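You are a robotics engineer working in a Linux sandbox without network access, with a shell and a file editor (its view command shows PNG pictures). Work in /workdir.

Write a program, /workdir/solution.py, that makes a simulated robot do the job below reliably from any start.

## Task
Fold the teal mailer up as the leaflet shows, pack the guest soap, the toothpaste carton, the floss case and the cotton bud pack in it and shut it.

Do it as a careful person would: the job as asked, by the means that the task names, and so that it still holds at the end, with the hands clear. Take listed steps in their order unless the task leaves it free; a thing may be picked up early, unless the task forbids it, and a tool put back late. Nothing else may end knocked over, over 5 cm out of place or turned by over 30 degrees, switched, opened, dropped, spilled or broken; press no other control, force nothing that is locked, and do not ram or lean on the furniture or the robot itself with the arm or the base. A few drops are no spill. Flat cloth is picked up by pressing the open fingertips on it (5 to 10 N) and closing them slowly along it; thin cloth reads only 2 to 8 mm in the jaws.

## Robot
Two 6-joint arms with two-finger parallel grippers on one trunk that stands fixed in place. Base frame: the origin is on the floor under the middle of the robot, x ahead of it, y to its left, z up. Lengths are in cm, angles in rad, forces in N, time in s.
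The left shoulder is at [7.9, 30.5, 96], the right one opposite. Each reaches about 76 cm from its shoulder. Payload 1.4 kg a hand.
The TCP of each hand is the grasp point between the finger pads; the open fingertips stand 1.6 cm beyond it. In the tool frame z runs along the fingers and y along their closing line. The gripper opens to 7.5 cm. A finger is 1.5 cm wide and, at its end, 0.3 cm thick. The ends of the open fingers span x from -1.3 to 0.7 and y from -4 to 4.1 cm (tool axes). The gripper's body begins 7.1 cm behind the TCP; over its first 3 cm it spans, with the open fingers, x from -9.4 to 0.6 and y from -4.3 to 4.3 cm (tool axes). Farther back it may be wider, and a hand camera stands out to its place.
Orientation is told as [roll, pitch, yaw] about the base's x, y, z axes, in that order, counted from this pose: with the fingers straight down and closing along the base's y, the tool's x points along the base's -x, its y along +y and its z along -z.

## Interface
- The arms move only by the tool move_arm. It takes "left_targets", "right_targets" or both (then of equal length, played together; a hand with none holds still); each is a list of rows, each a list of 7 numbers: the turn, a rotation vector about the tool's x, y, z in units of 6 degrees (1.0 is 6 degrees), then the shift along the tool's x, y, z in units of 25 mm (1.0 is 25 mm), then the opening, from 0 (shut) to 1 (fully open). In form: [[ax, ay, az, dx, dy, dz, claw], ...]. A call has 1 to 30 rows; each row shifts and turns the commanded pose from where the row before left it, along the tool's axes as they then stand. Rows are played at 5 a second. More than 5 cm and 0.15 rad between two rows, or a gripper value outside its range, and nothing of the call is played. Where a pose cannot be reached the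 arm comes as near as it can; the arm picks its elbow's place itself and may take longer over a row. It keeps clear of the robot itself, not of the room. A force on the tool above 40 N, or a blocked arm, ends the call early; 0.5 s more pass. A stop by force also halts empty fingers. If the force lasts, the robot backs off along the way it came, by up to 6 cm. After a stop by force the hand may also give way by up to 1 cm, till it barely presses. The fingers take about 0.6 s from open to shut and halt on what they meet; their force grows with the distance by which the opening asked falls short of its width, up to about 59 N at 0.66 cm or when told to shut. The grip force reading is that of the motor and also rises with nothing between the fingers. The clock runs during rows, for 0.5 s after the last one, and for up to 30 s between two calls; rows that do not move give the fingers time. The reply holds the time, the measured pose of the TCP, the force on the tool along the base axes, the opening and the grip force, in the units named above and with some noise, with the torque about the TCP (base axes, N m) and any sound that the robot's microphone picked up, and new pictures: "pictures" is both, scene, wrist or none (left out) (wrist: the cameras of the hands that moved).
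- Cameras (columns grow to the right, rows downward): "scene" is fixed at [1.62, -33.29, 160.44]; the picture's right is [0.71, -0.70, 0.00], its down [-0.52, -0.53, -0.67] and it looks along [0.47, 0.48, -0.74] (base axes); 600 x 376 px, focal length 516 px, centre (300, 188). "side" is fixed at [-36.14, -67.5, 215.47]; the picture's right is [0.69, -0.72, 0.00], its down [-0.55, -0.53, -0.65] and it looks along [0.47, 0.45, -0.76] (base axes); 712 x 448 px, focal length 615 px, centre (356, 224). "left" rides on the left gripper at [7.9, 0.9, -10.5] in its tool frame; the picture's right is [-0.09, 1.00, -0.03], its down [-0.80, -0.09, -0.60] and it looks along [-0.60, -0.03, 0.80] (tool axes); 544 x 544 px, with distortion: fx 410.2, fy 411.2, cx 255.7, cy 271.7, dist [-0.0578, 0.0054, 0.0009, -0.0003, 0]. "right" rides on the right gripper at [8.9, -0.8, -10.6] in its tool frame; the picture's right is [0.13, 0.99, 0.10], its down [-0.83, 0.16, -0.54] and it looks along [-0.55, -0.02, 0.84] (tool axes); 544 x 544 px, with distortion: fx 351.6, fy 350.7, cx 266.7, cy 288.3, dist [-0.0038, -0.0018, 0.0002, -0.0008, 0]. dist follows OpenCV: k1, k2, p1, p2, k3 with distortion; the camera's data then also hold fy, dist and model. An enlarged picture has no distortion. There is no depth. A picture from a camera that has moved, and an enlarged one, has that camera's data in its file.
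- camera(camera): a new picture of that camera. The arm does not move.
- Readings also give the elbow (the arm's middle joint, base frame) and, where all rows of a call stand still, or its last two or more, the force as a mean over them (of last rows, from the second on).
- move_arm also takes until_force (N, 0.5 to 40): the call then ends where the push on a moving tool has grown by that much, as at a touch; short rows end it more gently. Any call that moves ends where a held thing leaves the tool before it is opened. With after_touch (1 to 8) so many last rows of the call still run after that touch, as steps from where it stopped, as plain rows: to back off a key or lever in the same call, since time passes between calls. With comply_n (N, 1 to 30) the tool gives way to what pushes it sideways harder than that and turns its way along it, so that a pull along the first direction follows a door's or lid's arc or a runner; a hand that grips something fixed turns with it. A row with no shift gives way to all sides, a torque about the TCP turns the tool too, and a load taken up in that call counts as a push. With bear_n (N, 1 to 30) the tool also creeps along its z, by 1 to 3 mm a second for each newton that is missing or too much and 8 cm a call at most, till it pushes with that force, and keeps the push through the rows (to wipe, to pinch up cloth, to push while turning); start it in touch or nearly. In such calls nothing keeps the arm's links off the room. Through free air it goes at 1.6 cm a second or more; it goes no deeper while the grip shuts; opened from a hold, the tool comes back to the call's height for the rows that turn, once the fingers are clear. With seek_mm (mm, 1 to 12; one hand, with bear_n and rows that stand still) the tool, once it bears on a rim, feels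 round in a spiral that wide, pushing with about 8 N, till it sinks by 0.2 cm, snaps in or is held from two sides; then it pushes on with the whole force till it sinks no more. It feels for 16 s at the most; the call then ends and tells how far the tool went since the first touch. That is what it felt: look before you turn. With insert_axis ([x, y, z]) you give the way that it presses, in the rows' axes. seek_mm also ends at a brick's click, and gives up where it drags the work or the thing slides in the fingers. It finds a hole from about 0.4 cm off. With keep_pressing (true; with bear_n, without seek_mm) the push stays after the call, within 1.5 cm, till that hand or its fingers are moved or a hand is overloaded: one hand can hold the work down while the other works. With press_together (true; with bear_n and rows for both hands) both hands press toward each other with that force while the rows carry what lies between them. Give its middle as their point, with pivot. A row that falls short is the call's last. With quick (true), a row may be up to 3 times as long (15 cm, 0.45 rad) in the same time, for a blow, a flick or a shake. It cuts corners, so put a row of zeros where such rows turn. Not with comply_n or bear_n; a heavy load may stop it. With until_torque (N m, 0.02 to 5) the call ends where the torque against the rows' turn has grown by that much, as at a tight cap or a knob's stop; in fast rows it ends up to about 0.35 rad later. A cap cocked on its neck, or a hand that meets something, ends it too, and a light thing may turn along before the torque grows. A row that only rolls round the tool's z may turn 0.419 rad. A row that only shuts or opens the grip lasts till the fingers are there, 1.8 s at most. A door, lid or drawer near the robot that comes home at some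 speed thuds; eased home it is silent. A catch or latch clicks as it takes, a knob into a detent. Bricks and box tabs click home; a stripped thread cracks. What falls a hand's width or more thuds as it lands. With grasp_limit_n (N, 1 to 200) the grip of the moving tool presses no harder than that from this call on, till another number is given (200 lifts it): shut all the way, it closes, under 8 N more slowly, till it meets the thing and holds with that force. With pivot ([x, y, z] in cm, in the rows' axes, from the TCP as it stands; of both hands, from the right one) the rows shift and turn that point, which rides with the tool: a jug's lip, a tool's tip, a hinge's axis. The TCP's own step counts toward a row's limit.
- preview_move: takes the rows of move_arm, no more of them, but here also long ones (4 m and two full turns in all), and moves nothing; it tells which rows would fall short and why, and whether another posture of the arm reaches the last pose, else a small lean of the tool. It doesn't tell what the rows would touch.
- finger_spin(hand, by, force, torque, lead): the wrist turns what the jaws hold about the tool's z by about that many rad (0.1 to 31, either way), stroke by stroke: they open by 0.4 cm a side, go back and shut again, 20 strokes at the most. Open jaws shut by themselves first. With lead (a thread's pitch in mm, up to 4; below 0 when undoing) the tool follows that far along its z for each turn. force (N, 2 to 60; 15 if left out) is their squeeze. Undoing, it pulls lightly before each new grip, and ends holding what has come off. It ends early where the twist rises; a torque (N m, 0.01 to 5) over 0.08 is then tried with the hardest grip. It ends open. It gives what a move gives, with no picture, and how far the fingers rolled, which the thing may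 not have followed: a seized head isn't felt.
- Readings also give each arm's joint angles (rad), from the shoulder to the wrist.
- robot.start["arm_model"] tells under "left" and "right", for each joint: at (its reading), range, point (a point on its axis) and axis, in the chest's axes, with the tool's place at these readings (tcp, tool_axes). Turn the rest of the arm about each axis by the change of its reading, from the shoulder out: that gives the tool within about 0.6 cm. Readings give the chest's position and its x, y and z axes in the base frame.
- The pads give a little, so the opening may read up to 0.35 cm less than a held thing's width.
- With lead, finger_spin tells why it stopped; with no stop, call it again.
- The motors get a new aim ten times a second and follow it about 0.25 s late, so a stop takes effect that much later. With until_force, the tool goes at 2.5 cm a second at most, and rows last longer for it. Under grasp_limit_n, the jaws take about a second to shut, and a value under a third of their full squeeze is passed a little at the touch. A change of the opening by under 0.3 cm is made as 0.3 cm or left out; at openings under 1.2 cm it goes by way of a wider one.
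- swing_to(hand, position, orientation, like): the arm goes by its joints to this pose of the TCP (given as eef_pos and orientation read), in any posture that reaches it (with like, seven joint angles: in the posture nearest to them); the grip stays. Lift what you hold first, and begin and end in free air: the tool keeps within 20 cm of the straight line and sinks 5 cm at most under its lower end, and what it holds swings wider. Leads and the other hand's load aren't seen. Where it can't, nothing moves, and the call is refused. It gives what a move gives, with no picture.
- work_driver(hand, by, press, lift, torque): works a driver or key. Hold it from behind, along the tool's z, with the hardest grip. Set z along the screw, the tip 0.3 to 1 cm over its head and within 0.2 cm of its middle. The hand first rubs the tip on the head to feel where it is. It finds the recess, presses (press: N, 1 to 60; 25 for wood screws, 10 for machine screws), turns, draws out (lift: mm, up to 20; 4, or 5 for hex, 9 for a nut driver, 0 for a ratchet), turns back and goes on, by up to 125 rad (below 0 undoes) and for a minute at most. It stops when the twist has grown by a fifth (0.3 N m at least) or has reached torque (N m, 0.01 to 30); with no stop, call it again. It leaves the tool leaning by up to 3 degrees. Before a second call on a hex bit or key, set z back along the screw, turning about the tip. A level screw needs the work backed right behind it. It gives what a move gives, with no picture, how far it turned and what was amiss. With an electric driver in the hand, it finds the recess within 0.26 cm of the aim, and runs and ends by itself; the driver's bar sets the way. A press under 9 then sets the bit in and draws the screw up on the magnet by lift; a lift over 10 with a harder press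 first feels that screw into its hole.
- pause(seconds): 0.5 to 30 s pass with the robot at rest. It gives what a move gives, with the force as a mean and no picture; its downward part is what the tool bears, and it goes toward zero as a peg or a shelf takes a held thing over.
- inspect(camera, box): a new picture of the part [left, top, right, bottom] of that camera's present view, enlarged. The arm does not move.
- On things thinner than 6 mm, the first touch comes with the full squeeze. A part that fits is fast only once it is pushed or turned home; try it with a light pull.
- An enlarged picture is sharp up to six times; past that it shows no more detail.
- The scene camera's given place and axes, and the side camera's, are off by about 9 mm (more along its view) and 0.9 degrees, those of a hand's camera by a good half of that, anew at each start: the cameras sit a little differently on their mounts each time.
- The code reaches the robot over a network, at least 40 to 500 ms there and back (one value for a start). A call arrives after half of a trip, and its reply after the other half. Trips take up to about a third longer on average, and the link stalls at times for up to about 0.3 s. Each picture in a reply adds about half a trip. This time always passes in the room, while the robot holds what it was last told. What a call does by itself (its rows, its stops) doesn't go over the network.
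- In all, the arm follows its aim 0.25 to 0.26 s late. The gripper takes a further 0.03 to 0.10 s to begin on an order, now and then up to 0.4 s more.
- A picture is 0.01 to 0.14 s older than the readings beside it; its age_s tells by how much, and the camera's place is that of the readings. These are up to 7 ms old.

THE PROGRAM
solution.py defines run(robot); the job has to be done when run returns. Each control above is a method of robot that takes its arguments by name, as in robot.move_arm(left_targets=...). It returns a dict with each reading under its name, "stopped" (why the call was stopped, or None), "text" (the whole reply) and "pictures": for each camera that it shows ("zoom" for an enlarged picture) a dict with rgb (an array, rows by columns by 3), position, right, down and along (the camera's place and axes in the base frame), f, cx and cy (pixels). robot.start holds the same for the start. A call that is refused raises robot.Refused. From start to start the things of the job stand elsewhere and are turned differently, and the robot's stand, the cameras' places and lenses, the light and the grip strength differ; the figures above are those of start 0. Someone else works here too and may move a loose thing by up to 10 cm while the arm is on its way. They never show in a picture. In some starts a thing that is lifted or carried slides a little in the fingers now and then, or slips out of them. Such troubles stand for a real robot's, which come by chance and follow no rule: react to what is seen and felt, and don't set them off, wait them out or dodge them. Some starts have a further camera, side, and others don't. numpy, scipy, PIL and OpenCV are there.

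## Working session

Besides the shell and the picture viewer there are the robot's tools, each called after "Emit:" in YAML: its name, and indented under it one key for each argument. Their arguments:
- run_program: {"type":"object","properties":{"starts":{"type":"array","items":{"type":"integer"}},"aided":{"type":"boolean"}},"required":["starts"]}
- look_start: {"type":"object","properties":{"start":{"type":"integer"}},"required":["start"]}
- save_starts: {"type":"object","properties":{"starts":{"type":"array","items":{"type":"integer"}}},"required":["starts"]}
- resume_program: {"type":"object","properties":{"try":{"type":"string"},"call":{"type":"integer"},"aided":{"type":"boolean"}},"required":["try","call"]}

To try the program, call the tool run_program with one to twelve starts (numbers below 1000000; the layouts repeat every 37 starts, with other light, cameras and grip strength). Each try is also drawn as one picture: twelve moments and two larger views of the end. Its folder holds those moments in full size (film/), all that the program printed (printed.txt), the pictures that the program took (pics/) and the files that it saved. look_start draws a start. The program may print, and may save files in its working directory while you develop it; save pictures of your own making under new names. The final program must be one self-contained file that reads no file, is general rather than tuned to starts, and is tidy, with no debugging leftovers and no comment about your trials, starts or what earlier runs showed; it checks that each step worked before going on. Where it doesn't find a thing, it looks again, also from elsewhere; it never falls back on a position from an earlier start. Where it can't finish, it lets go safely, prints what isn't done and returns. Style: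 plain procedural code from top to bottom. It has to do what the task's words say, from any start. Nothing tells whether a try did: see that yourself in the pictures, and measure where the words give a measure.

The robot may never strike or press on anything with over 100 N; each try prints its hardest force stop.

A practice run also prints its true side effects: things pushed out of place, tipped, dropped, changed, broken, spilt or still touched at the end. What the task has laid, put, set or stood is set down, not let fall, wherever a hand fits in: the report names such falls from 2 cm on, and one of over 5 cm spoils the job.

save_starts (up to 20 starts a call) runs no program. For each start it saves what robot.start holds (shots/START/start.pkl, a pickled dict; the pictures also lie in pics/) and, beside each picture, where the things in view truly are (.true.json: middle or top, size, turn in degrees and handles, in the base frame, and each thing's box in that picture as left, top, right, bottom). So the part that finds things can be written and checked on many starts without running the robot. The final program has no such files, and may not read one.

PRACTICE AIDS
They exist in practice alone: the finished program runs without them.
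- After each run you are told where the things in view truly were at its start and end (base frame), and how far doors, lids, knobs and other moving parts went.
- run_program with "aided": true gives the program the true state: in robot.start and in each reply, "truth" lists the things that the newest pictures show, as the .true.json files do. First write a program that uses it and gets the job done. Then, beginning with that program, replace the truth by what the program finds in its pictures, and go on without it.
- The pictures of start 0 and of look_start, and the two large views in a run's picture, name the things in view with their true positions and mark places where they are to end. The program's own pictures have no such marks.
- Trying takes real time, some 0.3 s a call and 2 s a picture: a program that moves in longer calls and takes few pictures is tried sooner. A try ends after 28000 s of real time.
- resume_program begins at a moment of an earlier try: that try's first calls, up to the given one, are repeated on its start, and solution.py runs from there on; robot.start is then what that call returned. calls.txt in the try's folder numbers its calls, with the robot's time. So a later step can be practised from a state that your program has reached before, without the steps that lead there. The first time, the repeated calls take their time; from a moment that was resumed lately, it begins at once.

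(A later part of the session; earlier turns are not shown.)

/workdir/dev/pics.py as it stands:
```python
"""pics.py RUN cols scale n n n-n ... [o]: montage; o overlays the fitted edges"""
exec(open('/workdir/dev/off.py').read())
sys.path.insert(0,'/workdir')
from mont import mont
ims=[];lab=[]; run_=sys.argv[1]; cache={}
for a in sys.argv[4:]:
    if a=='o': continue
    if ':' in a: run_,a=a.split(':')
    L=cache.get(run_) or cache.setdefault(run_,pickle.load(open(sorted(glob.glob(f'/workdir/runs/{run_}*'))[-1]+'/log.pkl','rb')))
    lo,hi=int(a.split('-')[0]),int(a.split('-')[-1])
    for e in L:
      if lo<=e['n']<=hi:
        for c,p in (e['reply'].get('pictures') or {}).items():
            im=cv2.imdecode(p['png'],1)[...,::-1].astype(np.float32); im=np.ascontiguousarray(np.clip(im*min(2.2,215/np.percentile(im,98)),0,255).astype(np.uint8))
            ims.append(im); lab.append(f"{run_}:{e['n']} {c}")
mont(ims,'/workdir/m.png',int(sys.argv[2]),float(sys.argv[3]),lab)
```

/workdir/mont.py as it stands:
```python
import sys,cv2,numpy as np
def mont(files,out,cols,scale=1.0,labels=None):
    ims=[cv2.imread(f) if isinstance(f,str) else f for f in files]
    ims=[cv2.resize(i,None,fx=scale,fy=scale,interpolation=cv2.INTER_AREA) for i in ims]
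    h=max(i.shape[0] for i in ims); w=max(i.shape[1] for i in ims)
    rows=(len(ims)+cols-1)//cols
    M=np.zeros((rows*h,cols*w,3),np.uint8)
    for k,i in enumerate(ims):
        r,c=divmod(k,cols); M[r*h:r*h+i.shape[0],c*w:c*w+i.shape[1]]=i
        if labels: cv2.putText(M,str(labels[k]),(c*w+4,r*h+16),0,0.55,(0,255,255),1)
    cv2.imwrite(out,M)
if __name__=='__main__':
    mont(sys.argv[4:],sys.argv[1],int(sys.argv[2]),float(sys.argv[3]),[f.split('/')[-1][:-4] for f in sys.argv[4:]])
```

```bash
cd /workdir && cat src/70_touch.py src/80_walls.py src/84_lid.py src/83_pack.py
```

```text
# ---------------------------------------------------------------- working on the mailer with a fingertip

CREASE_MOMENT = 1.0  # N cm that a centimetre of crease resists with


def at(x, y, z):
    """The point at x, y of the mailer's frame and z above the table."""
    return apply(S.box, (x, y, z - HALF))


def stance(side, facing, lean=0.0, toward=0.0):
    """A tool's axes, with the headings counted in the mailer's frame; mirrored for side -1."""
    return S.box[:3, :3] @ tool((0, 0, 0), 90 + side * (facing - 90), lean, 90 + side * (toward - 90))[:3, :3]


def flat_on(hand, place, push, lean):
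    """A tool's axes with the flat of its fingers toward a push, leaning into it."""
    toward = bearing_of(push)
    return tool(place, toward + 90 * np.sign(wrap(bearing_of(place - S.arm[hand].points[0]) - toward)), lean, toward)[:3, :3]


def tip_of(hand, point=TIP):
    return apply(where(hand), point)


def hinge_of(name, along=0.0, **angles):
    """A place on a panel's crease and the directions about it, with some hinges at other angles than now."""
    panel = PANELS[name]
    parent, axis = panel_poses(S.box, S.angles | angles)[panel.parent], np.abs(cross(UP, panel.way))
    return SimpleNamespace(centre=apply(parent, panel.crease + along * axis), flat=parent[:3, :3] @ panel.way, normal=parent[:3, 2],
                           length=((panel.outline - panel.crease[:2]) @ panel.way[:2]).max(),
                           moment=CREASE_MOMENT * np.ptp(panel.outline @ axis[:2]))


def outward(hinge, angle):
    return math.cos(math.radians(angle)) * hinge.flat + math.sin(math.radians(angle)) * hinge.normal


def spot(hinge, angle, radius, inside=-0.35):
    return hinge.centre + radius * outward(hinge, angle) + inside * outward(hinge, angle + 90)


def polar(hinge, place):
    a, b = (place - hinge.centre) @ hinge.flat, (place - hinge.centre) @ hinge.normal
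    return math.hypot(a, b), (math.degrees(math.atan2(b, a)) + 90) % 360 - 90


def swung(hinge, angle):
    return pose(p=hinge.centre) @ pose(turn(cross(hinge.flat, hinge.normal), angle)) @ pose(p=-hinge.centre)


def sprung(angle):
    """The angle at which a crease comes to rest after it was folded so far."""
    return max(0.0, 0.58 * (angle - 13))


def span(begin, end, step=12.0):
    return np.linspace(begin, end, 1 + max(1, math.ceil(abs(end - begin) / step)))[1:]


def pin(hand, axes, place, force):
    """Hold the mailer down with shut fingertips, in a stance and at a place in its frame."""
    for _ in range(3):
        if is_pinning(hand) and np.linalg.norm((tip_of(hand) - at(*place))[:2]) < 2.5:
            return
        unpin()
        park(other(hand))
        T = placed(stance(*axes), at(*place))
        reach(hand, shifted(T, UP), 0.0)
        go(hand, T, bearing_on(hand, T, -force * UP), pace=0.8)
        S.pin = SimpleNamespace(hand=hand, pose=T, force=force)
        look()


def braced(push):
    """The aim of the pinning hand that takes its share of a sideways push."""
    return bearing_on(S.pin.hand, S.pin.pose, -S.pin.force * UP - 0.5 * push * (1, 1, 0))


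def unpin():
    if S.pin:
        hand, force, T, S.pin = S.pin.hand, S.pin.force, where(S.pin.hand), None
        if force:
            go(hand, bearing_on(hand, T, -0.6 * force * UP), bearing_on(hand, T, -4 * UP), shifted(T, 1.5 * UP), pace=3.5)
            withdraw(hand, 5)
        else:
            let_go(hand, 0.35)


def prise(hand, hinge, length, push, top, creases=1):
    """Press a pad against a flat panel's edge, lift it by friction and turn it on to the angle top; tell how far it came."""
    R = flat_on(hand, spot(hinge, 0, length), -hinge.flat, 11)
    pad = np.array([TIP[0], 2.3 * np.sign(R[:, 1] @ hinge.flat), TIP[2]])

    def aim(place, force):
        return bearing_on(hand, placed(R, place, pad), force, pad)

    edge = spot(hinge, 0, length, -HALF)
    reach(hand, placed(R, edge + 1.3 * hinge.flat + UP, pad), 0.6, 3)
    go(hand, aim(edge + 1.3 * hinge.flat, -3 * UP), aim(edge, -3 * UP - 3 * hinge.flat), pace=0.4, rest=1)
    length = min(length + 0.3, polar(hinge, tip_of(hand, pad))[0])
    follow({hand: [aim(spot(hinge, 0, length, -HALF), -3 * UP - push * hinge.flat)], S.pin.hand: [braced(-push * hinge.flat)]}, pace=0.6)
    angle, extra, held = 0.0, 0.0, True
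    for _ in range(30):
        step = 4 if angle < 20 else 7
        lift = hinge.moment / length * np.interp(angle / creases, (0, 13, 25), (0.6, 1.35, 1.1))
        press = min(push, 3 + lift / math.tan(math.radians(max(1, angle - 12))))
        go(hand, aim(spot(hinge, angle + step, length, 0), (lift + extra) * outward(hinge, angle + 90) - press * outward(hinge, angle + step / 2)), pace=0.06 * step)
        before, (radius, angle) = angle, polar(hinge, tip_of(hand, pad))
        held = radius > 0.9 * length - 0.6 and angle < before + 25
        extra += np.clip(0.15 * (step - 0.5 - (angle - before)), -0.8, 0.6) * 6 / length
        if angle > top or not held:
            break
    lowered = [aim(spot(hinge, a, length, 0), -outward(hinge, a)) for a in span(angle, 0.4 * angle)] if held else []
    follow({hand: lowered + [placed(R, spot(hinge, 0.4 * angle, length, 0) + 1.5 * hinge.flat + UP, pad)],
            S.pin.hand: [braced(0 * UP)]}, pace=0.8)
    withdraw(hand, 3)
    return angle if held else before


def pushing(hand, hinge, R, angle, radius, share, inside=-0.35, steep=0.0):
    """The aim of a fingertip that bears on a panel's outer face with a share of what its crease resists with."""
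    place = spot(hinge, angle, radius, inside)
    r, a = polar(hinge, place)
    return bearing_on(hand, placed(R, place), share * hinge.moment / r * (outward(hinge, a + 90) - steep * outward(hinge, a)))


def pushed_angle(hand, hinge, inside=-0.35):
    radius, angle = polar(hinge, tip_of(hand))
    return angle - math.degrees(math.asin(np.clip(inside / radius, -1, 1)))


def slip_under(hand, hinge, R, angle, length):
    """Slide the shut fingertips under a panel's raised edge."""
    height = max(0.0, (length - 2) * math.sin(math.radians(angle)) - 1.0)
    edge, down = length * math.cos(math.radians(angle)), 2.5 * (height == 0) * UP
    reach(hand, placed(R, spot(hinge, 0, edge + 1.4, height + 1)), 0.0, 2)
    go(hand, *[bearing_on(hand, placed(R, spot(hinge, 0, r, height)), -down) for r in (edge + 1.4, edge - 1.6)], pace=0.5)


def press_on(hand, hinge, R, goal, radius, share, most, seconds):
    """Bear harder on a panel until it has come to an angle, and keep it there while the crease sets."""
    for _ in range(24):
        now = pushed_angle(hand, hinge)
        if seconds <= 0 or polar(hinge, tip_of(hand))[0] < 0.6 * radius:
            break
        if now > goal + 1.5 or now < goal - 1.5 and share < most:
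            share = min(most, share + np.sign(goal - now) * np.clip(0.06 * abs(goal - now), 0.25, 0.6))
            go(hand, pushing(hand, hinge, R, np.clip(now, goal - 12, goal), radius, share, steep=0.25), pace=0.7, rest=1)
        if now > goal - 1.5 or share >= most:
            call("pause", seconds=2)
            seconds -= 2.5


# ---------------------------------------------------------------- the front and back walls
# The blank lies across the robot for these steps, with one hand on either end of it.

def ends():
    """The hands at the blank's front and at its back, and the side of it that is nearer to the robot."""
    return ("left", "right", 1) if S.box[0, 0] < 0 else ("right", "left", -1)


def lift_edge(hand, name, along):
    for attempt in range(5):
        if S.angles[name] > 5.5:
            return
        hinge = hinge_of(name, along)
        S.angles[name] = max(S.angles[name], sprung(prise(hand, hinge, hinge.length, 14 + attempt, 30)))
        S.loose.add(name)
        look()
    raise Failed(f"the {name}'s edge does not come up")


def raise_front_edge():
    front, back, near = ends()
    pin(back, (near, 210, 40, -90), (3 * near, 1, 0.45), 23)
    lift_edge(front, "front", 4 * near)


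def crease_flap():
    """Bend the flap up, which gives a hold for raising the back."""
    front, back, near = ends()
    pin(front, (near, 150, 42, 90), (2 * near, 15, 0.45), 23)
    lift_edge(back, "flap", 2 * near)
    hinge, angle = hinge_of("flap", 2 * near), S.angles["flap"]
    R = flat_on(back, spot(hinge, 0, 4), -hinge.flat, 48)
    slip_under(back, hinge, R, angle, hinge.length)
    go(back, *[pushing(back, hinge, R, a, 4.1, 1.1) for a in span(angle, 132)], pace=0.7, rest=1)
    press_on(back, hinge, R, 134, 4.1, 1.1, 4, 2)
    go(back, *[pushing(back, hinge, R, a, 4.1, 0) for a in span(130, 50)], pace=1.2)
    withdraw(back, 4)
    look({"flap": 74}, by=[back])


def swing_lid_up():
    front, back, near = ends()
    pin(front, (near, 180, 32, 90), (3 * near, -2.5, 0.45), 20)
    hinge, root = hinge_of("back", 3 * near), hinge_of("flap", 3 * near)
    slope = polar(hinge, root.centre)[1]
    if slope < 7:
        T = placed(flat_on(back, root.centre, -hinge.flat, 90 - S.angles["flap"] - slope), spot(root, S.angles["flap"], 2.0, 0))
        way = [swung(hinge, a) @ swung(root, -0.35 * a) @ T for a in np.linspace(0, 40, 6)]
        reach(back, T, 0.4)
        set_grip(back, 0.0, grasp_limit_n=20)
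        go(back, *way, pace=1.5, rest=2)
        go(back, *way[-2:1:-1], pace=1.5)
        let_go(back)
        look({"back": 14, "lid": -3})
    else:
        R = flat_on(back, spot(hinge, 0, 18), -hinge.flat, 45)
        reach(back, placed(R, spot(hinge, slope - 6, 19.5, 0)), 0.0, 2)
        go(back, placed(R, spot(hinge, max(1, slope - 9), 16, 0)), pace=1)
        go(back, *[pushing(back, hinge, R, a, 16, 1.1) for a in span(slope, 108)], pace=1.5, rest=1)
        go(back, *[pushing(back, hinge, R, a, 16, 0) for a in span(104, 42)], pace=2.5)
        withdraw(back)
        look({"back": 46}, by=[back])


def fold_back():
    front, back, near = ends()
    pin(front, (near, 180, 32, 90), (3 * near, -2.5, 0.45), 20)
    hinge, angle = hinge_of("back", 3 * near), S.angles["back"]

    def axes(a):
        return flat_on(back, spot(hinge, 0, 6), -hinge.flat, np.interp(a, (55, 100), (68, 45)))

    reach(back, placed(axes(angle), spot(hinge, angle, 11, -3.5)), 0.0, 0)
    go(back, placed(axes(angle), spot(hinge, angle, 4.9, -0.8)), pace=1.5)
    go(back, *[pushing(back, hinge, axes(a), a, 4.9, np.interp(a, (angle, 95, 110), (0.3, 1.2, 2.4))) for a in span(angle, 136)], pace=0.7, rest=1)
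    press_on(back, hinge, axes(136), 149, 4.8, 2.4, 6, 25)
    go(back, *[pushing(back, hinge, axes(136), a, 4.9, 0) for a in span(140, 70)], pace=1.2)
    withdraw(back)
    look({"back": 87, "lid": -20, "left back ear": -20, "right back ear": -20}, by=[back])


def fold_front():
    front, back, near = ends()
    pin(back, (near, 175, 20, 190), (4 * near, 1.7, 0.45), 23)
    hinge, angle = hinge_of("front", 2.5 * near), S.angles["front"]
    R = flat_on(front, spot(hinge, 0, 4), -hinge.flat, 48)
    slip_under(front, hinge, R, angle, hinge.length)
    go(front, *[pushing(front, hinge, R, a, 4.7, 1.1) for a in span(angle, 136)], pace=0.7, rest=1)
    press_on(front, hinge, R, 149, 4.7, 1.1, 5, 25)
    go(front, *[pushing(front, hinge, R, a, 4.7, 0) for a in span(140, 70)], pace=1.2)
    withdraw(front)
    look({"front": 86, "left front ear": -8, "right front ear": -8}, by=[front])


def work_pose():
    return upright(WORK_X, 0, S.box[2, 3], -90)


def faces_robot():
    miss = inv(work_pose()) @ S.box
    return abs(yaw_of(miss)) < 6 and np.linalg.norm(miss[:2, 3]) < 2


def turn_box():
    """Take the mailer by its flap and slide it toward the pose in which it faces the robot."""
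    park(*HANDS)
    look()
    hinge, angle, options = hinge_of("flap"), S.angles["flap"], []
    for hand in HANDS:
        for sign in (1, -1):
            z, y = -outward(hinge, angle), sign * outward(hinge, angle + 90)
            grip = inv(S.box) @ placed(np.c_[cross(y, z), y, z], spot(hinge, angle, 2.8, 0))
            if fits(hand, S.box @ grip @ pose(p=(0, 0, -5)), 0.5):
                q, way = posture(hand, S.box @ grip)[0], []
                for t in np.linspace(0, 1, 11):
                    q, room = solve(S.arm[hand], blend(S.box, work_pose(), t) @ grip, q)
                    if room < 0.15 or body_gap(hand, q, 0) < 1:
                        break
                    way.append(blend(S.box, work_pose(), t))
                options.append((way, hand, grip))
    way, hand, grip = max(options, key=lambda option: len(option[0]), default=([], None, None))
    if len(way) < 2:
        raise Failed("the flap is out of reach")
    reach(hand, S.box @ grip, 0.5)
    set_grip(hand, 0.0, grasp_limit_n=20)
    go(hand, *[shifted(T @ grip, 0.6 * UP) for T in way], way[-1] @ grip, pace=1.2, rest=2)
    S.box = way[-1]
    let_go(hand, 0.5, 5)
    look(moved=5, by=[hand])


# ---------------------------------------------------------------- the lid

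def hold_front(hand):
    """Take the front wall, slide the mailer to the working pose and hold it down there."""
    side = S.arm[hand].side
    grip = inv(S.box) @ placed(stance(side, 0, 20, 0), at(-3 * side, -5.9, 2.6))
    reach(hand, S.box @ grip, 0.35, 6)
    set_grip(hand, 0.0, grasp_limit_n=30)
    S.box = work_pose()
    go(hand, shifted(S.box @ grip, 0.3 * UP), S.box @ grip, pace=0.7, rest=1)
    go(hand, bearing_on(hand, S.box @ grip, -12 * UP), pace=0.7, rest=1)
    S.pin = SimpleNamespace(hand=hand, pose=S.box @ grip, force=0)
    look(moved=2)


def fold_wing(hand):
    unpin()
    park(hand)
    hold_front(other(hand))
    name, side = hand + " wing", -S.arm[hand].side
    angle, lid = S.angles[name], S.angles["lid"]

    def hinge(a):  # the lid gives way, too; the push begins near its crease so that it gives less than the wing
        return hinge_of(name, np.interp(a, (40, 100), (17.0, 17.8)), lid=lid + np.interp(a, (0, 12, 25, 60, 90, 150), (0, 18, 18, 12, 4, -12)))

    def axes(a):
        return stance(side, *[np.interp(a, (40, 165), pair) for pair in ((135, 60), (60, 60), (180, 133))])

    def aim(a, share):
        return pushing(hand, hinge(a), axes(a), a, 4.4, share, -0.6)

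    reach(hand, placed(axes(angle), spot(hinge_of(name, 17.4), angle, 4.4, -2.2)), 0.0, 3)
    go(hand, aim(angle - 5, 0), *[aim(a, 1.1) for a in span(angle, 178)], pace=0.7, rest=4)
    go(hand, *[aim(a, 0) for a in span(178, 62)], pace=1.2)
    withdraw(hand, 5)
    look({name: 94, "lid": lid})


def crease_lid(hand):
    hold_rim(other(hand))
    side, hinge, angle = -S.arm[hand].side, hinge_of("lid"), S.angles["lid"]

    def axes(a):
        return stance(side, *[np.interp(a, (-20, 60), pair) for pair in ((160, 165), (55, 35), (165, 140))])

    reach(hand, placed(axes(angle), spot(hinge, angle, 9.5, -2.2)), 0.0, 4)
    go(hand, *[pushing(hand, hinge, axes(a), a, 9.5, 1.1) for a in span(angle, 80)], pace=1.2, rest=1)
    call("pause", seconds=10)
    go(hand, *[pushing(hand, hinge, axes(a), a, 9.5, 0) for a in span(80, 25)], pace=1.5)
    withdraw(hand, 5)
    look({"lid": 47})


def straddle(hand, on_lid, in_front):
    """Pose and opening of a hand with its fingertips at two places."""
    y = unit(on_lid - in_front) * S.arm[hand].side
    x = turn(y, -30) @ (-S.arm[hand].side * S.box[:3, 0])
    return placed(np.c_[x, y, cross(x, y)], (on_lid + in_front) / 2), min(1.0, np.linalg.norm(on_lid - in_front) / 7.5)


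def lid_and_flap(lid, flap, inside=-0.2):
    return spot(hinge_of("lid"), lid, 7.9, inside - 0.1), spot(hinge_of("flap", lid=lid), flap, 3.5, inside)


def tuck_flap(hand):
    """Curl the flap under with a pinch, lead it in behind the front wall and follow the lid down with one fingertip."""
    hold_rim(other(hand))
    lid, flap = S.angles["lid"], S.angles["flap"]
    reach(hand, *straddle(hand, *lid_and_flap(lid, flap, -1.0)), 3)
    for angles in ((lid, flap), (lid + 2, 92), (max(lid + 3, 52), 114), (63, 114), (70, 109)):
        lead(hand, *straddle(hand, *lid_and_flap(*angles)))
    for lid, height in ((71, 7.2), (87, 5.2)):
        lead(hand, *straddle(hand, lid_and_flap(lid, 90)[0], at(0, -7.3, height)))
    withdraw(hand, 5)
    look({"lid": 85, "flap": 92}, by=[hand])


def press_lid(hand):
    hold_rim(other(hand))
    side, hinge, angle = -S.arm[hand].side, hinge_of("lid"), S.angles["lid"]
    R = stance(side, 170, 25, 130)
    reach(hand, placed(R, spot(hinge, angle, 10.2, -2)), 0.0, 3)
    go(hand, *[pushing(hand, hinge, R, a, 10.2, 1.5) for a in span(angle, 90)], pushing(hand, hinge, R, 90, 10.2, 6), pace=0.7, rest=1)
    call("pause", seconds=20)
    go(hand, *[pushing(hand, hinge, R, a, 10.2, 0) for a in (92, 75)], pace=0.7)
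    withdraw(hand, 5)
    unpin()
    S.angles["lid"] = 90
    park(other(hand))
    look({"lid": 90, "flap": 90}, by=[hand])
    if S.angles["lid"] > 87:
        S.latched.add("lid")


# ---------------------------------------------------------------- packing

SLOTS = {"guest soap": (-4.2, 2.8), "toothpaste carton": (-2.8, -2.3), "floss case": (5.2, -2.2), "cotton bud pack": (3.8, 3.2)}
CLEAR_FLOOR = np.array([(-8.6, -4.9), (8.6, 6.4)])  # what the lid's wings and flap leave free


def overhang(name, T):
    """How far a thing at a pose reaches out of the clear floor, along the mailer's x and y."""
    corners = apply(inv(S.box), corners_of(name, T))[:, :2]
    return np.minimum(corners.min(0) - CLEAR_FLOOR[0], 0) + np.maximum(corners.max(0) - CLEAR_FLOOR[1], 0)


def is_packed(name):
    return np.abs(overhang(name, S.things[name])).max() <= 0.3 * min(3, S.tried.count(name))


def is_inside(name):
    return (np.abs(apply(inv(S.box), S.things[name][:3, 3])[:2]) < (10, 6)).all()


def free_slot(name):
    """Where in the mailer a thing is to lie: in its slot, else on free floor, else on the other things."""
    half = np.array(THINGS[name][:2]) / 2
    others = [apply(inv(S.box), corners_of(n, T))[:, :2] for n, T in S.things.items() if n != name and is_inside(n)]

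    def overlap(place):
        return sum(np.maximum(0, np.minimum(c.max(0), place + half) - np.maximum(c.min(0), place - half)).prod() for c in others)

    places = [np.array((x, y)) for x in np.linspace(half[0] - 7.9, 7.9 - half[0], 15) for y in np.linspace(half[1] - 4.2, 5 - half[1], 9)]
    best = min([np.array(SLOTS[name])] + places, key=lambda place: overlap(place) + 0.6 * np.linalg.norm(place - SLOTS[name]))
    return (*best, HALF) if overlap(best) < 6 else (*max(places, key=overlap), HALF + 2)


def slot_pose(hand, name):
    """The pose in which a hand sets a thing down: heading away from that hand's side,
    and tilted on its lower edge so that the fingers stay off the wall beside it."""
    place, half = free_slot(name), THINGS[name][1] / 2
    tilt = np.interp(place[1] + half, (2, 5), (0, 17)) + np.interp(place[1] - half, (-3.6, -2), (-6, 0))
    edge = np.array([0, -np.sign(tilt) * half, 0])
    return S.box @ pose(turn((1, 0, 0), tilt), edge + place) @ upright(*-edge, 90 - 90 * S.arm[hand].side)


def put_in(hand, name):
    slot = slot_pose(hand, name)
    beside = upright(*at(-20 * S.arm[hand].side, 0, 3.5), yaw_of(slot))
    above = upright(*at((inv(S.box) @ slot)[0, 3], 0, 8.5), yaw_of(slot))
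    carry_to(beside)
    bring(shifted(beside, 5 * UP), above, slot @ pose(p=(0, 0, 6)), slot @ pose(p=(0, 0, 2.8)), pace=2.0)
    settle(hand, slot @ pose(p=(0, 0, 2.8)) @ S.held.grip)
    bring(shifted(slot, -0.1 * UP), pace=0.5)
    settle(hand, slot @ S.held.grip, 0.3, 1)
    release(0.9)
    look(by=[hand])
    sight_thing(hand, name)


def pack(name):
    hand, grip = nearest_hands(name)[0], grip_on(name, 20)
    unpin()
    park(other(hand))
    look(by=[hand])
    if is_inside(name):
        shift = S.box[:3, :2] @ -overhang(name, S.things[name])
        S.tried.append(name)
        hold_rim(other(hand))
        if not drag(hand, name, shift + unit(shift)):
            raise Failed(f"the {name} lies in the way of the lid")
    elif abs(S.things[name][1, 3] - S.box[1, 3]) < 19 or not face_grip(hand, name, grip):
        set_aside(name)
    elif pick(hand, name, grip):
        put_in(hand, name)
```

```bash
cd /workdir && sed -n '/turn the mailer#1/,$p' runs/087_start78/log.txt | cut -c1-220; echo; sed -n '/turn the mailer#1/,$p' runs/087_start85/log.txt | cut -c1-240
```

```text
== turn the mailer#1: call 340 t=671.1
   look[346-347] scsi q0.62 at 41.7,-8.7,-0 moved -0.3,-0.0,-0 err 0.0,-0.1,-0 
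   look[355-358] risisc q0.59 at 41.9,-1.8,-71 moved 0.3,0.7,1 err 0.2,0.2,1 
== turn the mailer#2: call 358 t=716.8
   look[360-361] scsi q0.59 at 41.8,-2.0,-71 moved 0.1,-0.2,-0 err 0.1,0.0,1 
   look[370-373] risisc q0.54 at 41.7,-0.5,-90 moved 0.5,0.7,0 err 0.3,0.0,0 
== fold the right back ear#1: call 373 t=746.9
   look[378-379] sisc q0.56 at 41.5,-0.6,-90 moved 0.1,-0.2,-0 err 0.1,0.1,-0 
   look[386-387] risi q0.57 at 41.5,-0.6,-90 moved 0.0,-0.0,-0 err -0.0,0.0,-0 RbackE=90/92
== fold the right front ear#1: call 387 t=784.3
   look[394-395] risi q0.57 at 42.1,-0.1,-87 moved -0.4,0.6,3 err -0.1,0.1,-0 RfrontE=96/93
== fold the left back ear#1: call 395 t=804.2
   look[402-403] sisc q0.55 at 42.1,-0.1,-87 moved -0.0,0.0,0 err -0.1,0.1,-0 RfrontE=95/89
   look[410-411] scle q0.53 at 42.3,0.2,-87 moved -0.3,0.2,-0 err 0.1,0.4,-0 RfrontE=93/89 LbackE=94/93
== fold the left front ear#1: call 411 t=841.4
   look[418-419] scle q0.49 at 42.2,0.2,-87 moved 0.0,-0.1,0 err 0.0,0.4,-0 LfrontE=10/91
== fold the left front ear#2: call 419 t=861.0
   look[426-427] scle q0.46 at 42.1,0.2,-87 moved -0.0,-0.0,0 err 0.0,0.4,-0 LfrontE=10/96
== fold the left front ear#3: call 427 t=879.5
   look[434-435] scle q0.47 at 42.2,0.2,-87 moved -0.0,0.0,0 err 0.0,0.4,0 LfrontE=10/99
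== fold the left front ear#4: call 435 t=897.9
   look[442-443] scle q0.48 at 42.2,0.2,-87 moved 0.0,0.0,0 err 0.0,0.4,0 LfrontE=10/101

== turn the mailer#1: call 330 t=774.5
   look[336-337] sisc q0.62 at 42.3,6.6,-177 moved 0.2,-0.1,-0 err -0.0,0.0,1 
   look[345-348] lescsi q0.62 at 41.5,0.8,-108 moved 0.4,0.4,-1 err 0.1,-0.2,1 
== turn the mailer#2: call 348 t=827.4
   look[350-351] sisc q0.62 at 41.3,1.0,-108 moved -0.2,-0.3,-0 err -0.1,0.0,1 
   look[360-363] lescsi q0.58 at 41.4,0.1,-91 moved -0.1,0.4,-1 err 0.2,-0.2,0 
== fold the right back ear#1: call 363 t=863.2
   look[367-368] scsi q0.60 at 41.3,0.1,-91 moved -0.0,-0.1,-0 err -0.1,-0.1,0 
   look[375-377] risisc q0.56 at 41.3,0.0,-91 moved 0.1,0.1,0 err 0.0,-0.2,0 RbackE=92/94
== fold the right front ear#1: call 377 t=897.3
   look[384-386] risisc q0.55 at 41.5,0.3,-89 moved -0.3,0.2,1 err -0.0,0.0,1 RfrontE=93/93 RbackE=90/94
== fold the left back ear#1: call 386 t=920.8
   look[393-394] scsi q0.58 at 41.5,0.3,-89 moved -0.0,0.0,0 err -0.0,-0.1,1 
   look[401-402] lesc q0.58 at 41.6,0.3,-89 moved -0.0,0.1,0 err 0.1,-0.1,1 LbackE=91/94
== fold the left front ear#1: call 402 t=965.2
   look[409-410] scle q0.57 at 41.5,0.5,-89 moved -0.2,-0.1,-0 err -0.0,0.1,1 LfrontE=95/94
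== lift the left side#1: call 410 t=987.7
   prise 45
   look[429-431] sclesi q0.58 at 41.6,0.5,-89 moved 0.0,0.1,0 err 0.1,0.1,1 Linner=12/11
== lock the left side#1: call 431 t=1021.2
   look[439-441] siscle q0.57 at 41.7,0.4,-89 moved 0.1,0.1,-0 err 0.1,-0.0,1 back=85/87 RbackE=90/94 Linner=12
   look[449-451] silesc q0.57 at 41.7,0.3,-89 moved 0.1,-0.1,0 err 0.0,-0.0,1 front=92/92 RbackE=90/93 Linner=12
   look[480-483] lesisc q0.53 at 41.9,0.1,-89 moved 0.2,0.2,0 err 0.2,-0.1,1 Louter=51 Lrim=40 Linner=70
== lock the left side#2: call 483 t=1121.7
  !! 487 stopped in row 14 (right hand): the force on the tool passed its limit at 40 N (the readings are from after the stop); the commanded pose is now the measured one []
  FAILED 487 Failed('the fingers do not go down beside the wall') ['roll_side:2075', 'roll_over:2042']
   look[497-498] sisc q0.52 at 41.7,-1.4,-87 moved 1.5,-0.2,2 err -0.0,0.0,1 front=91 back=84 lid=-18 flap=67 RfrontE=94 RbackE=95 LfrontE=89 LbackE=80 Louter=50 Lrim=37 Linner=57
== lock the left side#3: call 498 t=1158.2
   look[503-504] scsi q0.54 at 41.7,-1.3,-87 moved -0.1,0.0,-0 err 0.0,0.1,1 
  FAILED 508 Failed('the fingers do not go down beside the wall') ['roll_side:2075', 'roll_over:2042']
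   look[516-517] sisc q0.53 at 43.0,-2.3,-90 moved 1.0,1.2,-3 err -0.1,0.0,1 front=91 back=86 lid=-18 flap=67 RfrontE=94 RbackE=95 LfrontE=87 LbackE=18 Louter=49 Lrim=36 Linner=54
== lock the left side#4: call 517 t=1211.2
   look[522-523] scsi q0.53 at 43.0,-2.3,-90 moved 0.0,0.0,0 err -0.0,0.0,1 RbackE=98/93 LfrontE=85/90
  !! 527 stopped in row 8 (left hand): the held thing left the tool; the commanded pose is now the measured one []
  FAILED 528 Failed('the fingers do not go down beside the wall') ['roll_side:2075', 'roll_over:2042']
   look[538-539] sisc q0.49 at 43.9,-3.5,-94 moved 1.3,0.9,-4 err -0.0,-0.0,0 front=91 back=86 lid=-18 flap=67 RfrontE=91 RbackE=94 LfrontE=87 LbackE=11 Louter=48 Lrim=37 Linner=55
```

```bash
cd /workdir && python dev/pics.py 087_start78 2 1.0 418-419 426-427
```

```text
(no output)
```

View /workdir/m.png

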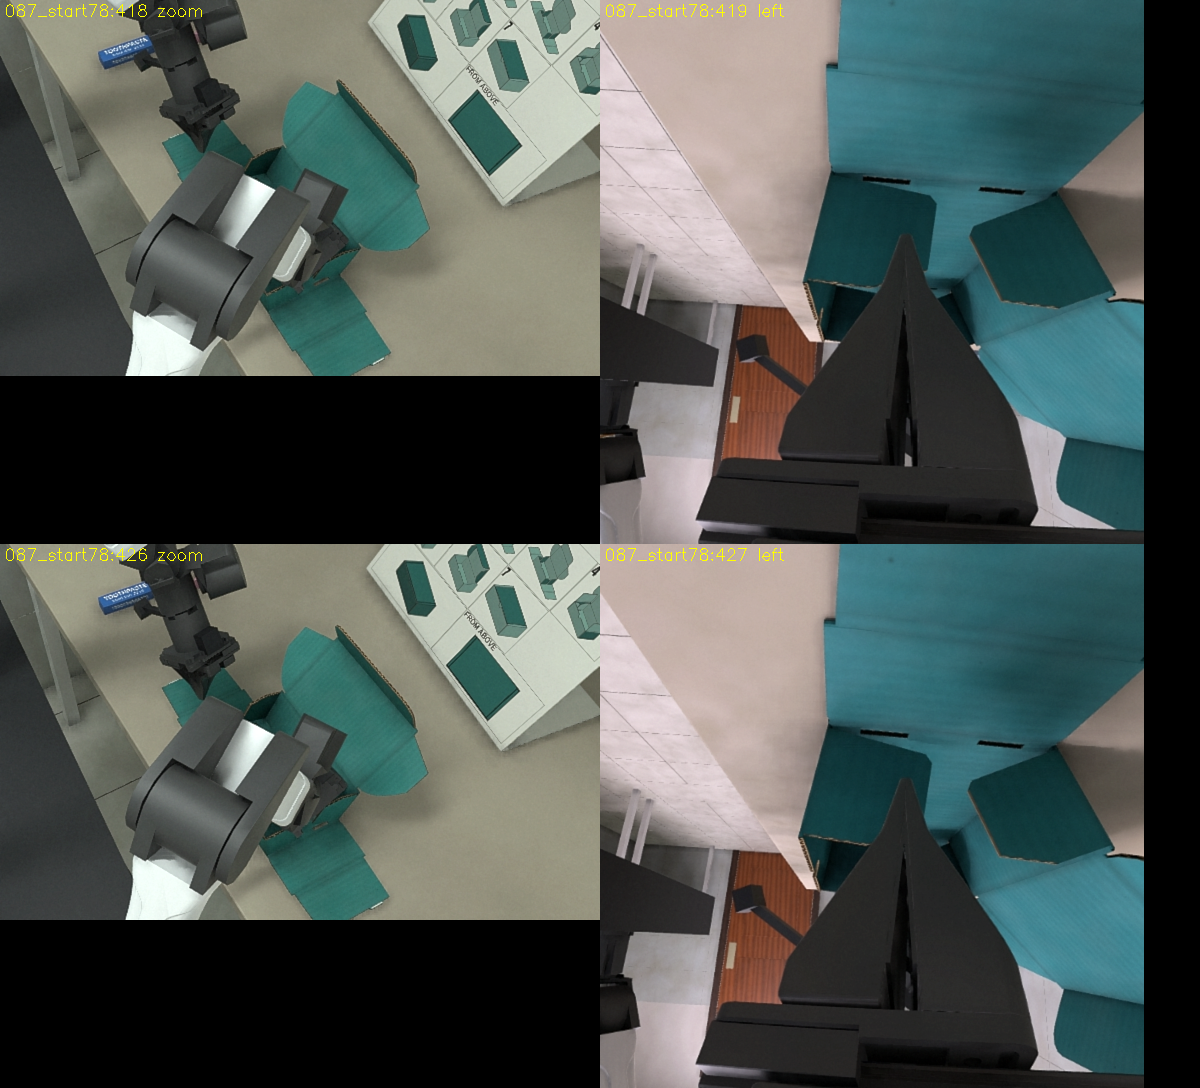

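```bash
cd /workdir && sed -n '/raise the front/,/fold the right back ear/p' runs/087_start78/log.txt | cut -c1-220; cat dev/off.py dev/cs.py; cat dev/lookq.py
```

```text
== raise the front's edge#1: call 175 t=371.3
   look[180-181] scsi q0.62 at 41.9,-8.8,0 moved 0.0,-0.1,0 err 0.0,0.0,0 
   prise 32
   look[198-200] siscri q0.54 at 41.9,-8.9,0 moved 0.1,-0.1,0 err 0.1,-0.1,0 front=8/9
== crease the flap#1: call 200 t=410.4
   look[208-209] sisc q0.61 at 41.8,-8.7,0 moved -0.1,0.2,-0 err 0.0,0.0,0 front=8
   prise 35
   look[230-232] scsile q0.52 at 42.0,-8.4,0 moved 0.2,0.3,-0 err 0.2,0.3,0 front=8 flap=11/11
   pressed to 134 r 4.0
   look[242-245] lescsi q0.59 at 42.0,-8.6,0 moved 0.0,-0.1,0 err 0.2,0.1,0 front=9 flap=75/75
== raise the lid#1: call 245 t=482.7
   look[252-253] sisc q0.56 at 41.9,-8.7,0 moved -0.2,-0.1,0 err 0.0,0.0,0 front=9/9
   look[262-264] scsile q0.51 at 41.9,-8.5,0 moved 0.1,0.2,-0 err 0.1,0.2,0 front=8/9 back=10/10 lid=1/0
== raise the lid#2: call 264 t=515.6
   look[271-274] lesisc q0.46 at 42.1,-8.5,0 moved 0.2,0.0,0 err 0.3,0.2,0 front=8/9 back=45/45 lid=1
== fold the back wall#1: call 274 t=535.8
   pressed to 151 r 5.4
   look[303-306] lesisc q0.53 at 42.0,-8.6,0 moved -0.1,-0.1,0 err 0.2,0.1,0 front=7/9 back=86/85 lid=-20/-20 RbackE=-17 LbackE=-17/-17
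== fold the front wall#1: call 306 t=600.7
   look[313-314] scsi q0.58 at 41.8,-8.8,0 moved -0.2,-0.2,-0 err -0.0,-0.1,0 front=7/9
   pressed to 150 r 4.4
   look[337-340] riscsi q0.61 at 42.0,-8.7,0 moved 0.2,0.1,0 err 0.2,0.0,0 front=87/88 RfrontE=-14 LfrontE=-14/-14
== turn the mailer#1: call 340 t=671.1
   look[346-347] scsi q0.62 at 41.7,-8.7,-0 moved -0.3,-0.0,-0 err 0.0,-0.1,-0 
   look[355-358] risisc q0.59 at 41.9,-1.8,-71 moved 0.3,0.7,1 err 0.2,0.2,1 
== turn the mailer#2: call 358 t=716.8
   look[360-361] scsi q0.59 at 41.8,-2.0,-71 moved 0.1,-0.2,-0 err 0.1,0.0,1 
   look[370-373] risisc q0.54 at 41.7,-0.5,-90 moved 0.5,0.7,0 err 0.3,0.0,0 
== fold the right back ear#1: call 373 t=746.9
import sys,glob,pickle,zlib,itertools
RESUME=STOP=None
exec(''.join(open(f).read() for f in sorted(glob.glob('/workdir/src/*.py'))))
def load(run,tag):
    d=glob.glob(f'/workdir/runs/{run}*')[0]; sn=pickle.load(open(d+'/snaps.pkl','rb')); n,b=sn[next(k for k in sn if tag in k)]; vars(S).update(pickle.loads(zlib.decompress(b))); S.balls={}
def score(hand,T,states,skip=('floor',),grip=0.0,mate=None):
    q,room=posture(hand,T)
    if room<0: return -9,room,''
    b=arm_balls(hand,q,grip); best=(99,'')
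    nf=2*len(FINGER_BALLS)
    for a in states:
        P_=panel_poses(S.box,a)
        g=panel_gaps(b[:-6],{k:v for k,v in P_.items() if k not in skip}); g.update({k+'*':v for k,v in panel_gaps(b[nf:-6],{k:v for k,v in P_.items() if k in skip}).items()})
        k=min(g,key=g.get)
        if g[k]<best[0]: best=(g[k],k)
    t=(b[nf:,2]-b[nf:,3]).min()-S.table
    if t<best[0]: best=(t,'table')
    t=body_gap(hand,q,grip)
    if t<best[0]: best=(t,'trunk')
    if mate is not None:
        t=min(ball_gap(b,m) for m in mate)
        if t<best[0]: best=(t,'mate')
    return best[0],room,best[1]
def search(hand,tips,states,skip=('floor',),facings=range(0,360,20),leans=(0,15,25,35,45),towards=range(0,360,30),top=8,**k):
    out=[]
    for tip in tips:
        for f in facings:
            for l in leans:
                for t in (towards if l else (0,)):
                    g,room,w=score(hand,mt(*tip,f,l,t),states,skip,**k)
                    if room>0.15: out.append((round(float(g),1),round(float(room),2),w,tip,f,l,t))
    out.sort(reverse=True)
    for o in out[:top]: print(o)
def mates(hand,poses,grip=0.0): return [arm_balls(hand,posture(hand,T)[0],grip) for T in poses]
def sc(hand,T,states,**k):
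    g,r,w=score(hand,T,states,**k); return f'{g:.1f}/{r:.2f}/{w}'
"""colour statistics of things in saved starts and logs"""
exec(open('/workdir/dev/tv.py').read().split("if __name")[0])
def true_things(e):
    out={}
    for x in e['reply'].get('truth') or []:
        if x['name'] in THINGS and not x.get('tilt'):
            c=np.array(x['centre'])+S.gauge; out[x['name']]=upright(c[0],c[1],c[2]-THINGS[x['name']][2]/2,x['yaw']+90*(x['size'][1]>x['size'][0]))
    return out
if __name__=='__main__':
  rows=[]
  for d in sorted(glob.glob('/workdir/runs/07[36]_*')):
    L=pickle.load(open(d+'/log.pkl','rb')); s=int(d.split('start')[1]); cnt=0
    for e in L:
        if 'state' not in e or not ('find_things' in e['by'] or 'sight_thing' in e['by']): continue
        cnt+='find_things' in e['by']
        if cnt>16 and 'find_things' in e['by']: continue
        v=view_of(e); F=np.dstack([v.red,v.blue,v.light]); tone=S.table_tone.get(v.name)
        regions={n:cover(v.lens,v.camera,[corners_of(n,T,-0.5)[:4]],0) for n,T in true_things(e).items()}
        if not S.latched: regions['teal']=cover(v.lens,v.camera,panel_hulls(S.box),0)
        for n,m in regions.items():
            m=m&(v.blocked==0)
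            if m.sum()>25: rows.append((s,v.name,n,e['n'],'sight' if 'find_things' not in e['by'] else 'find',np.median(F[m],0),tone))
        if v.name in HANDS: rows.append((s,v.name,'grey',e['n'],'',np.median(F[470:520,200:330].reshape(-1,3),0),tone))
  pickle.dump(rows,open('/tmp/cs.pkl','wb'))
import glob,re,sys
for d in sorted(glob.glob(f'/workdir/runs/{sys.argv[1]}')):
    step=''
    for l in open(d+'/log.txt'):
        if l.startswith('=='): step=l[3:].split(':')[0]
        m=re.search(r'look\[.* q([-\d.]+) .*moved ([-\d.]+),([-\d.]+),([-\d]+) err ([-\d.]+),([-\d.]+),([-\d]+)',l)
        if m:
            q,mx,my,ma,ex,ey,ea=map(float,m.groups())
            bad=[x for x in re.findall(r'(\w+)=(-?\d+)/(-?\d+)',l) if abs(int(x[1])-int(x[2]))>10]
            if q<0.3 or max(abs(ex),abs(ey))>0.6 or abs(ea)>2 or bad or 'TILT' in l: print(d.split('/')[-1],step,l.split()[1],'q',q,'err',ex,ey,ea,bad,'TILT' in l)
```

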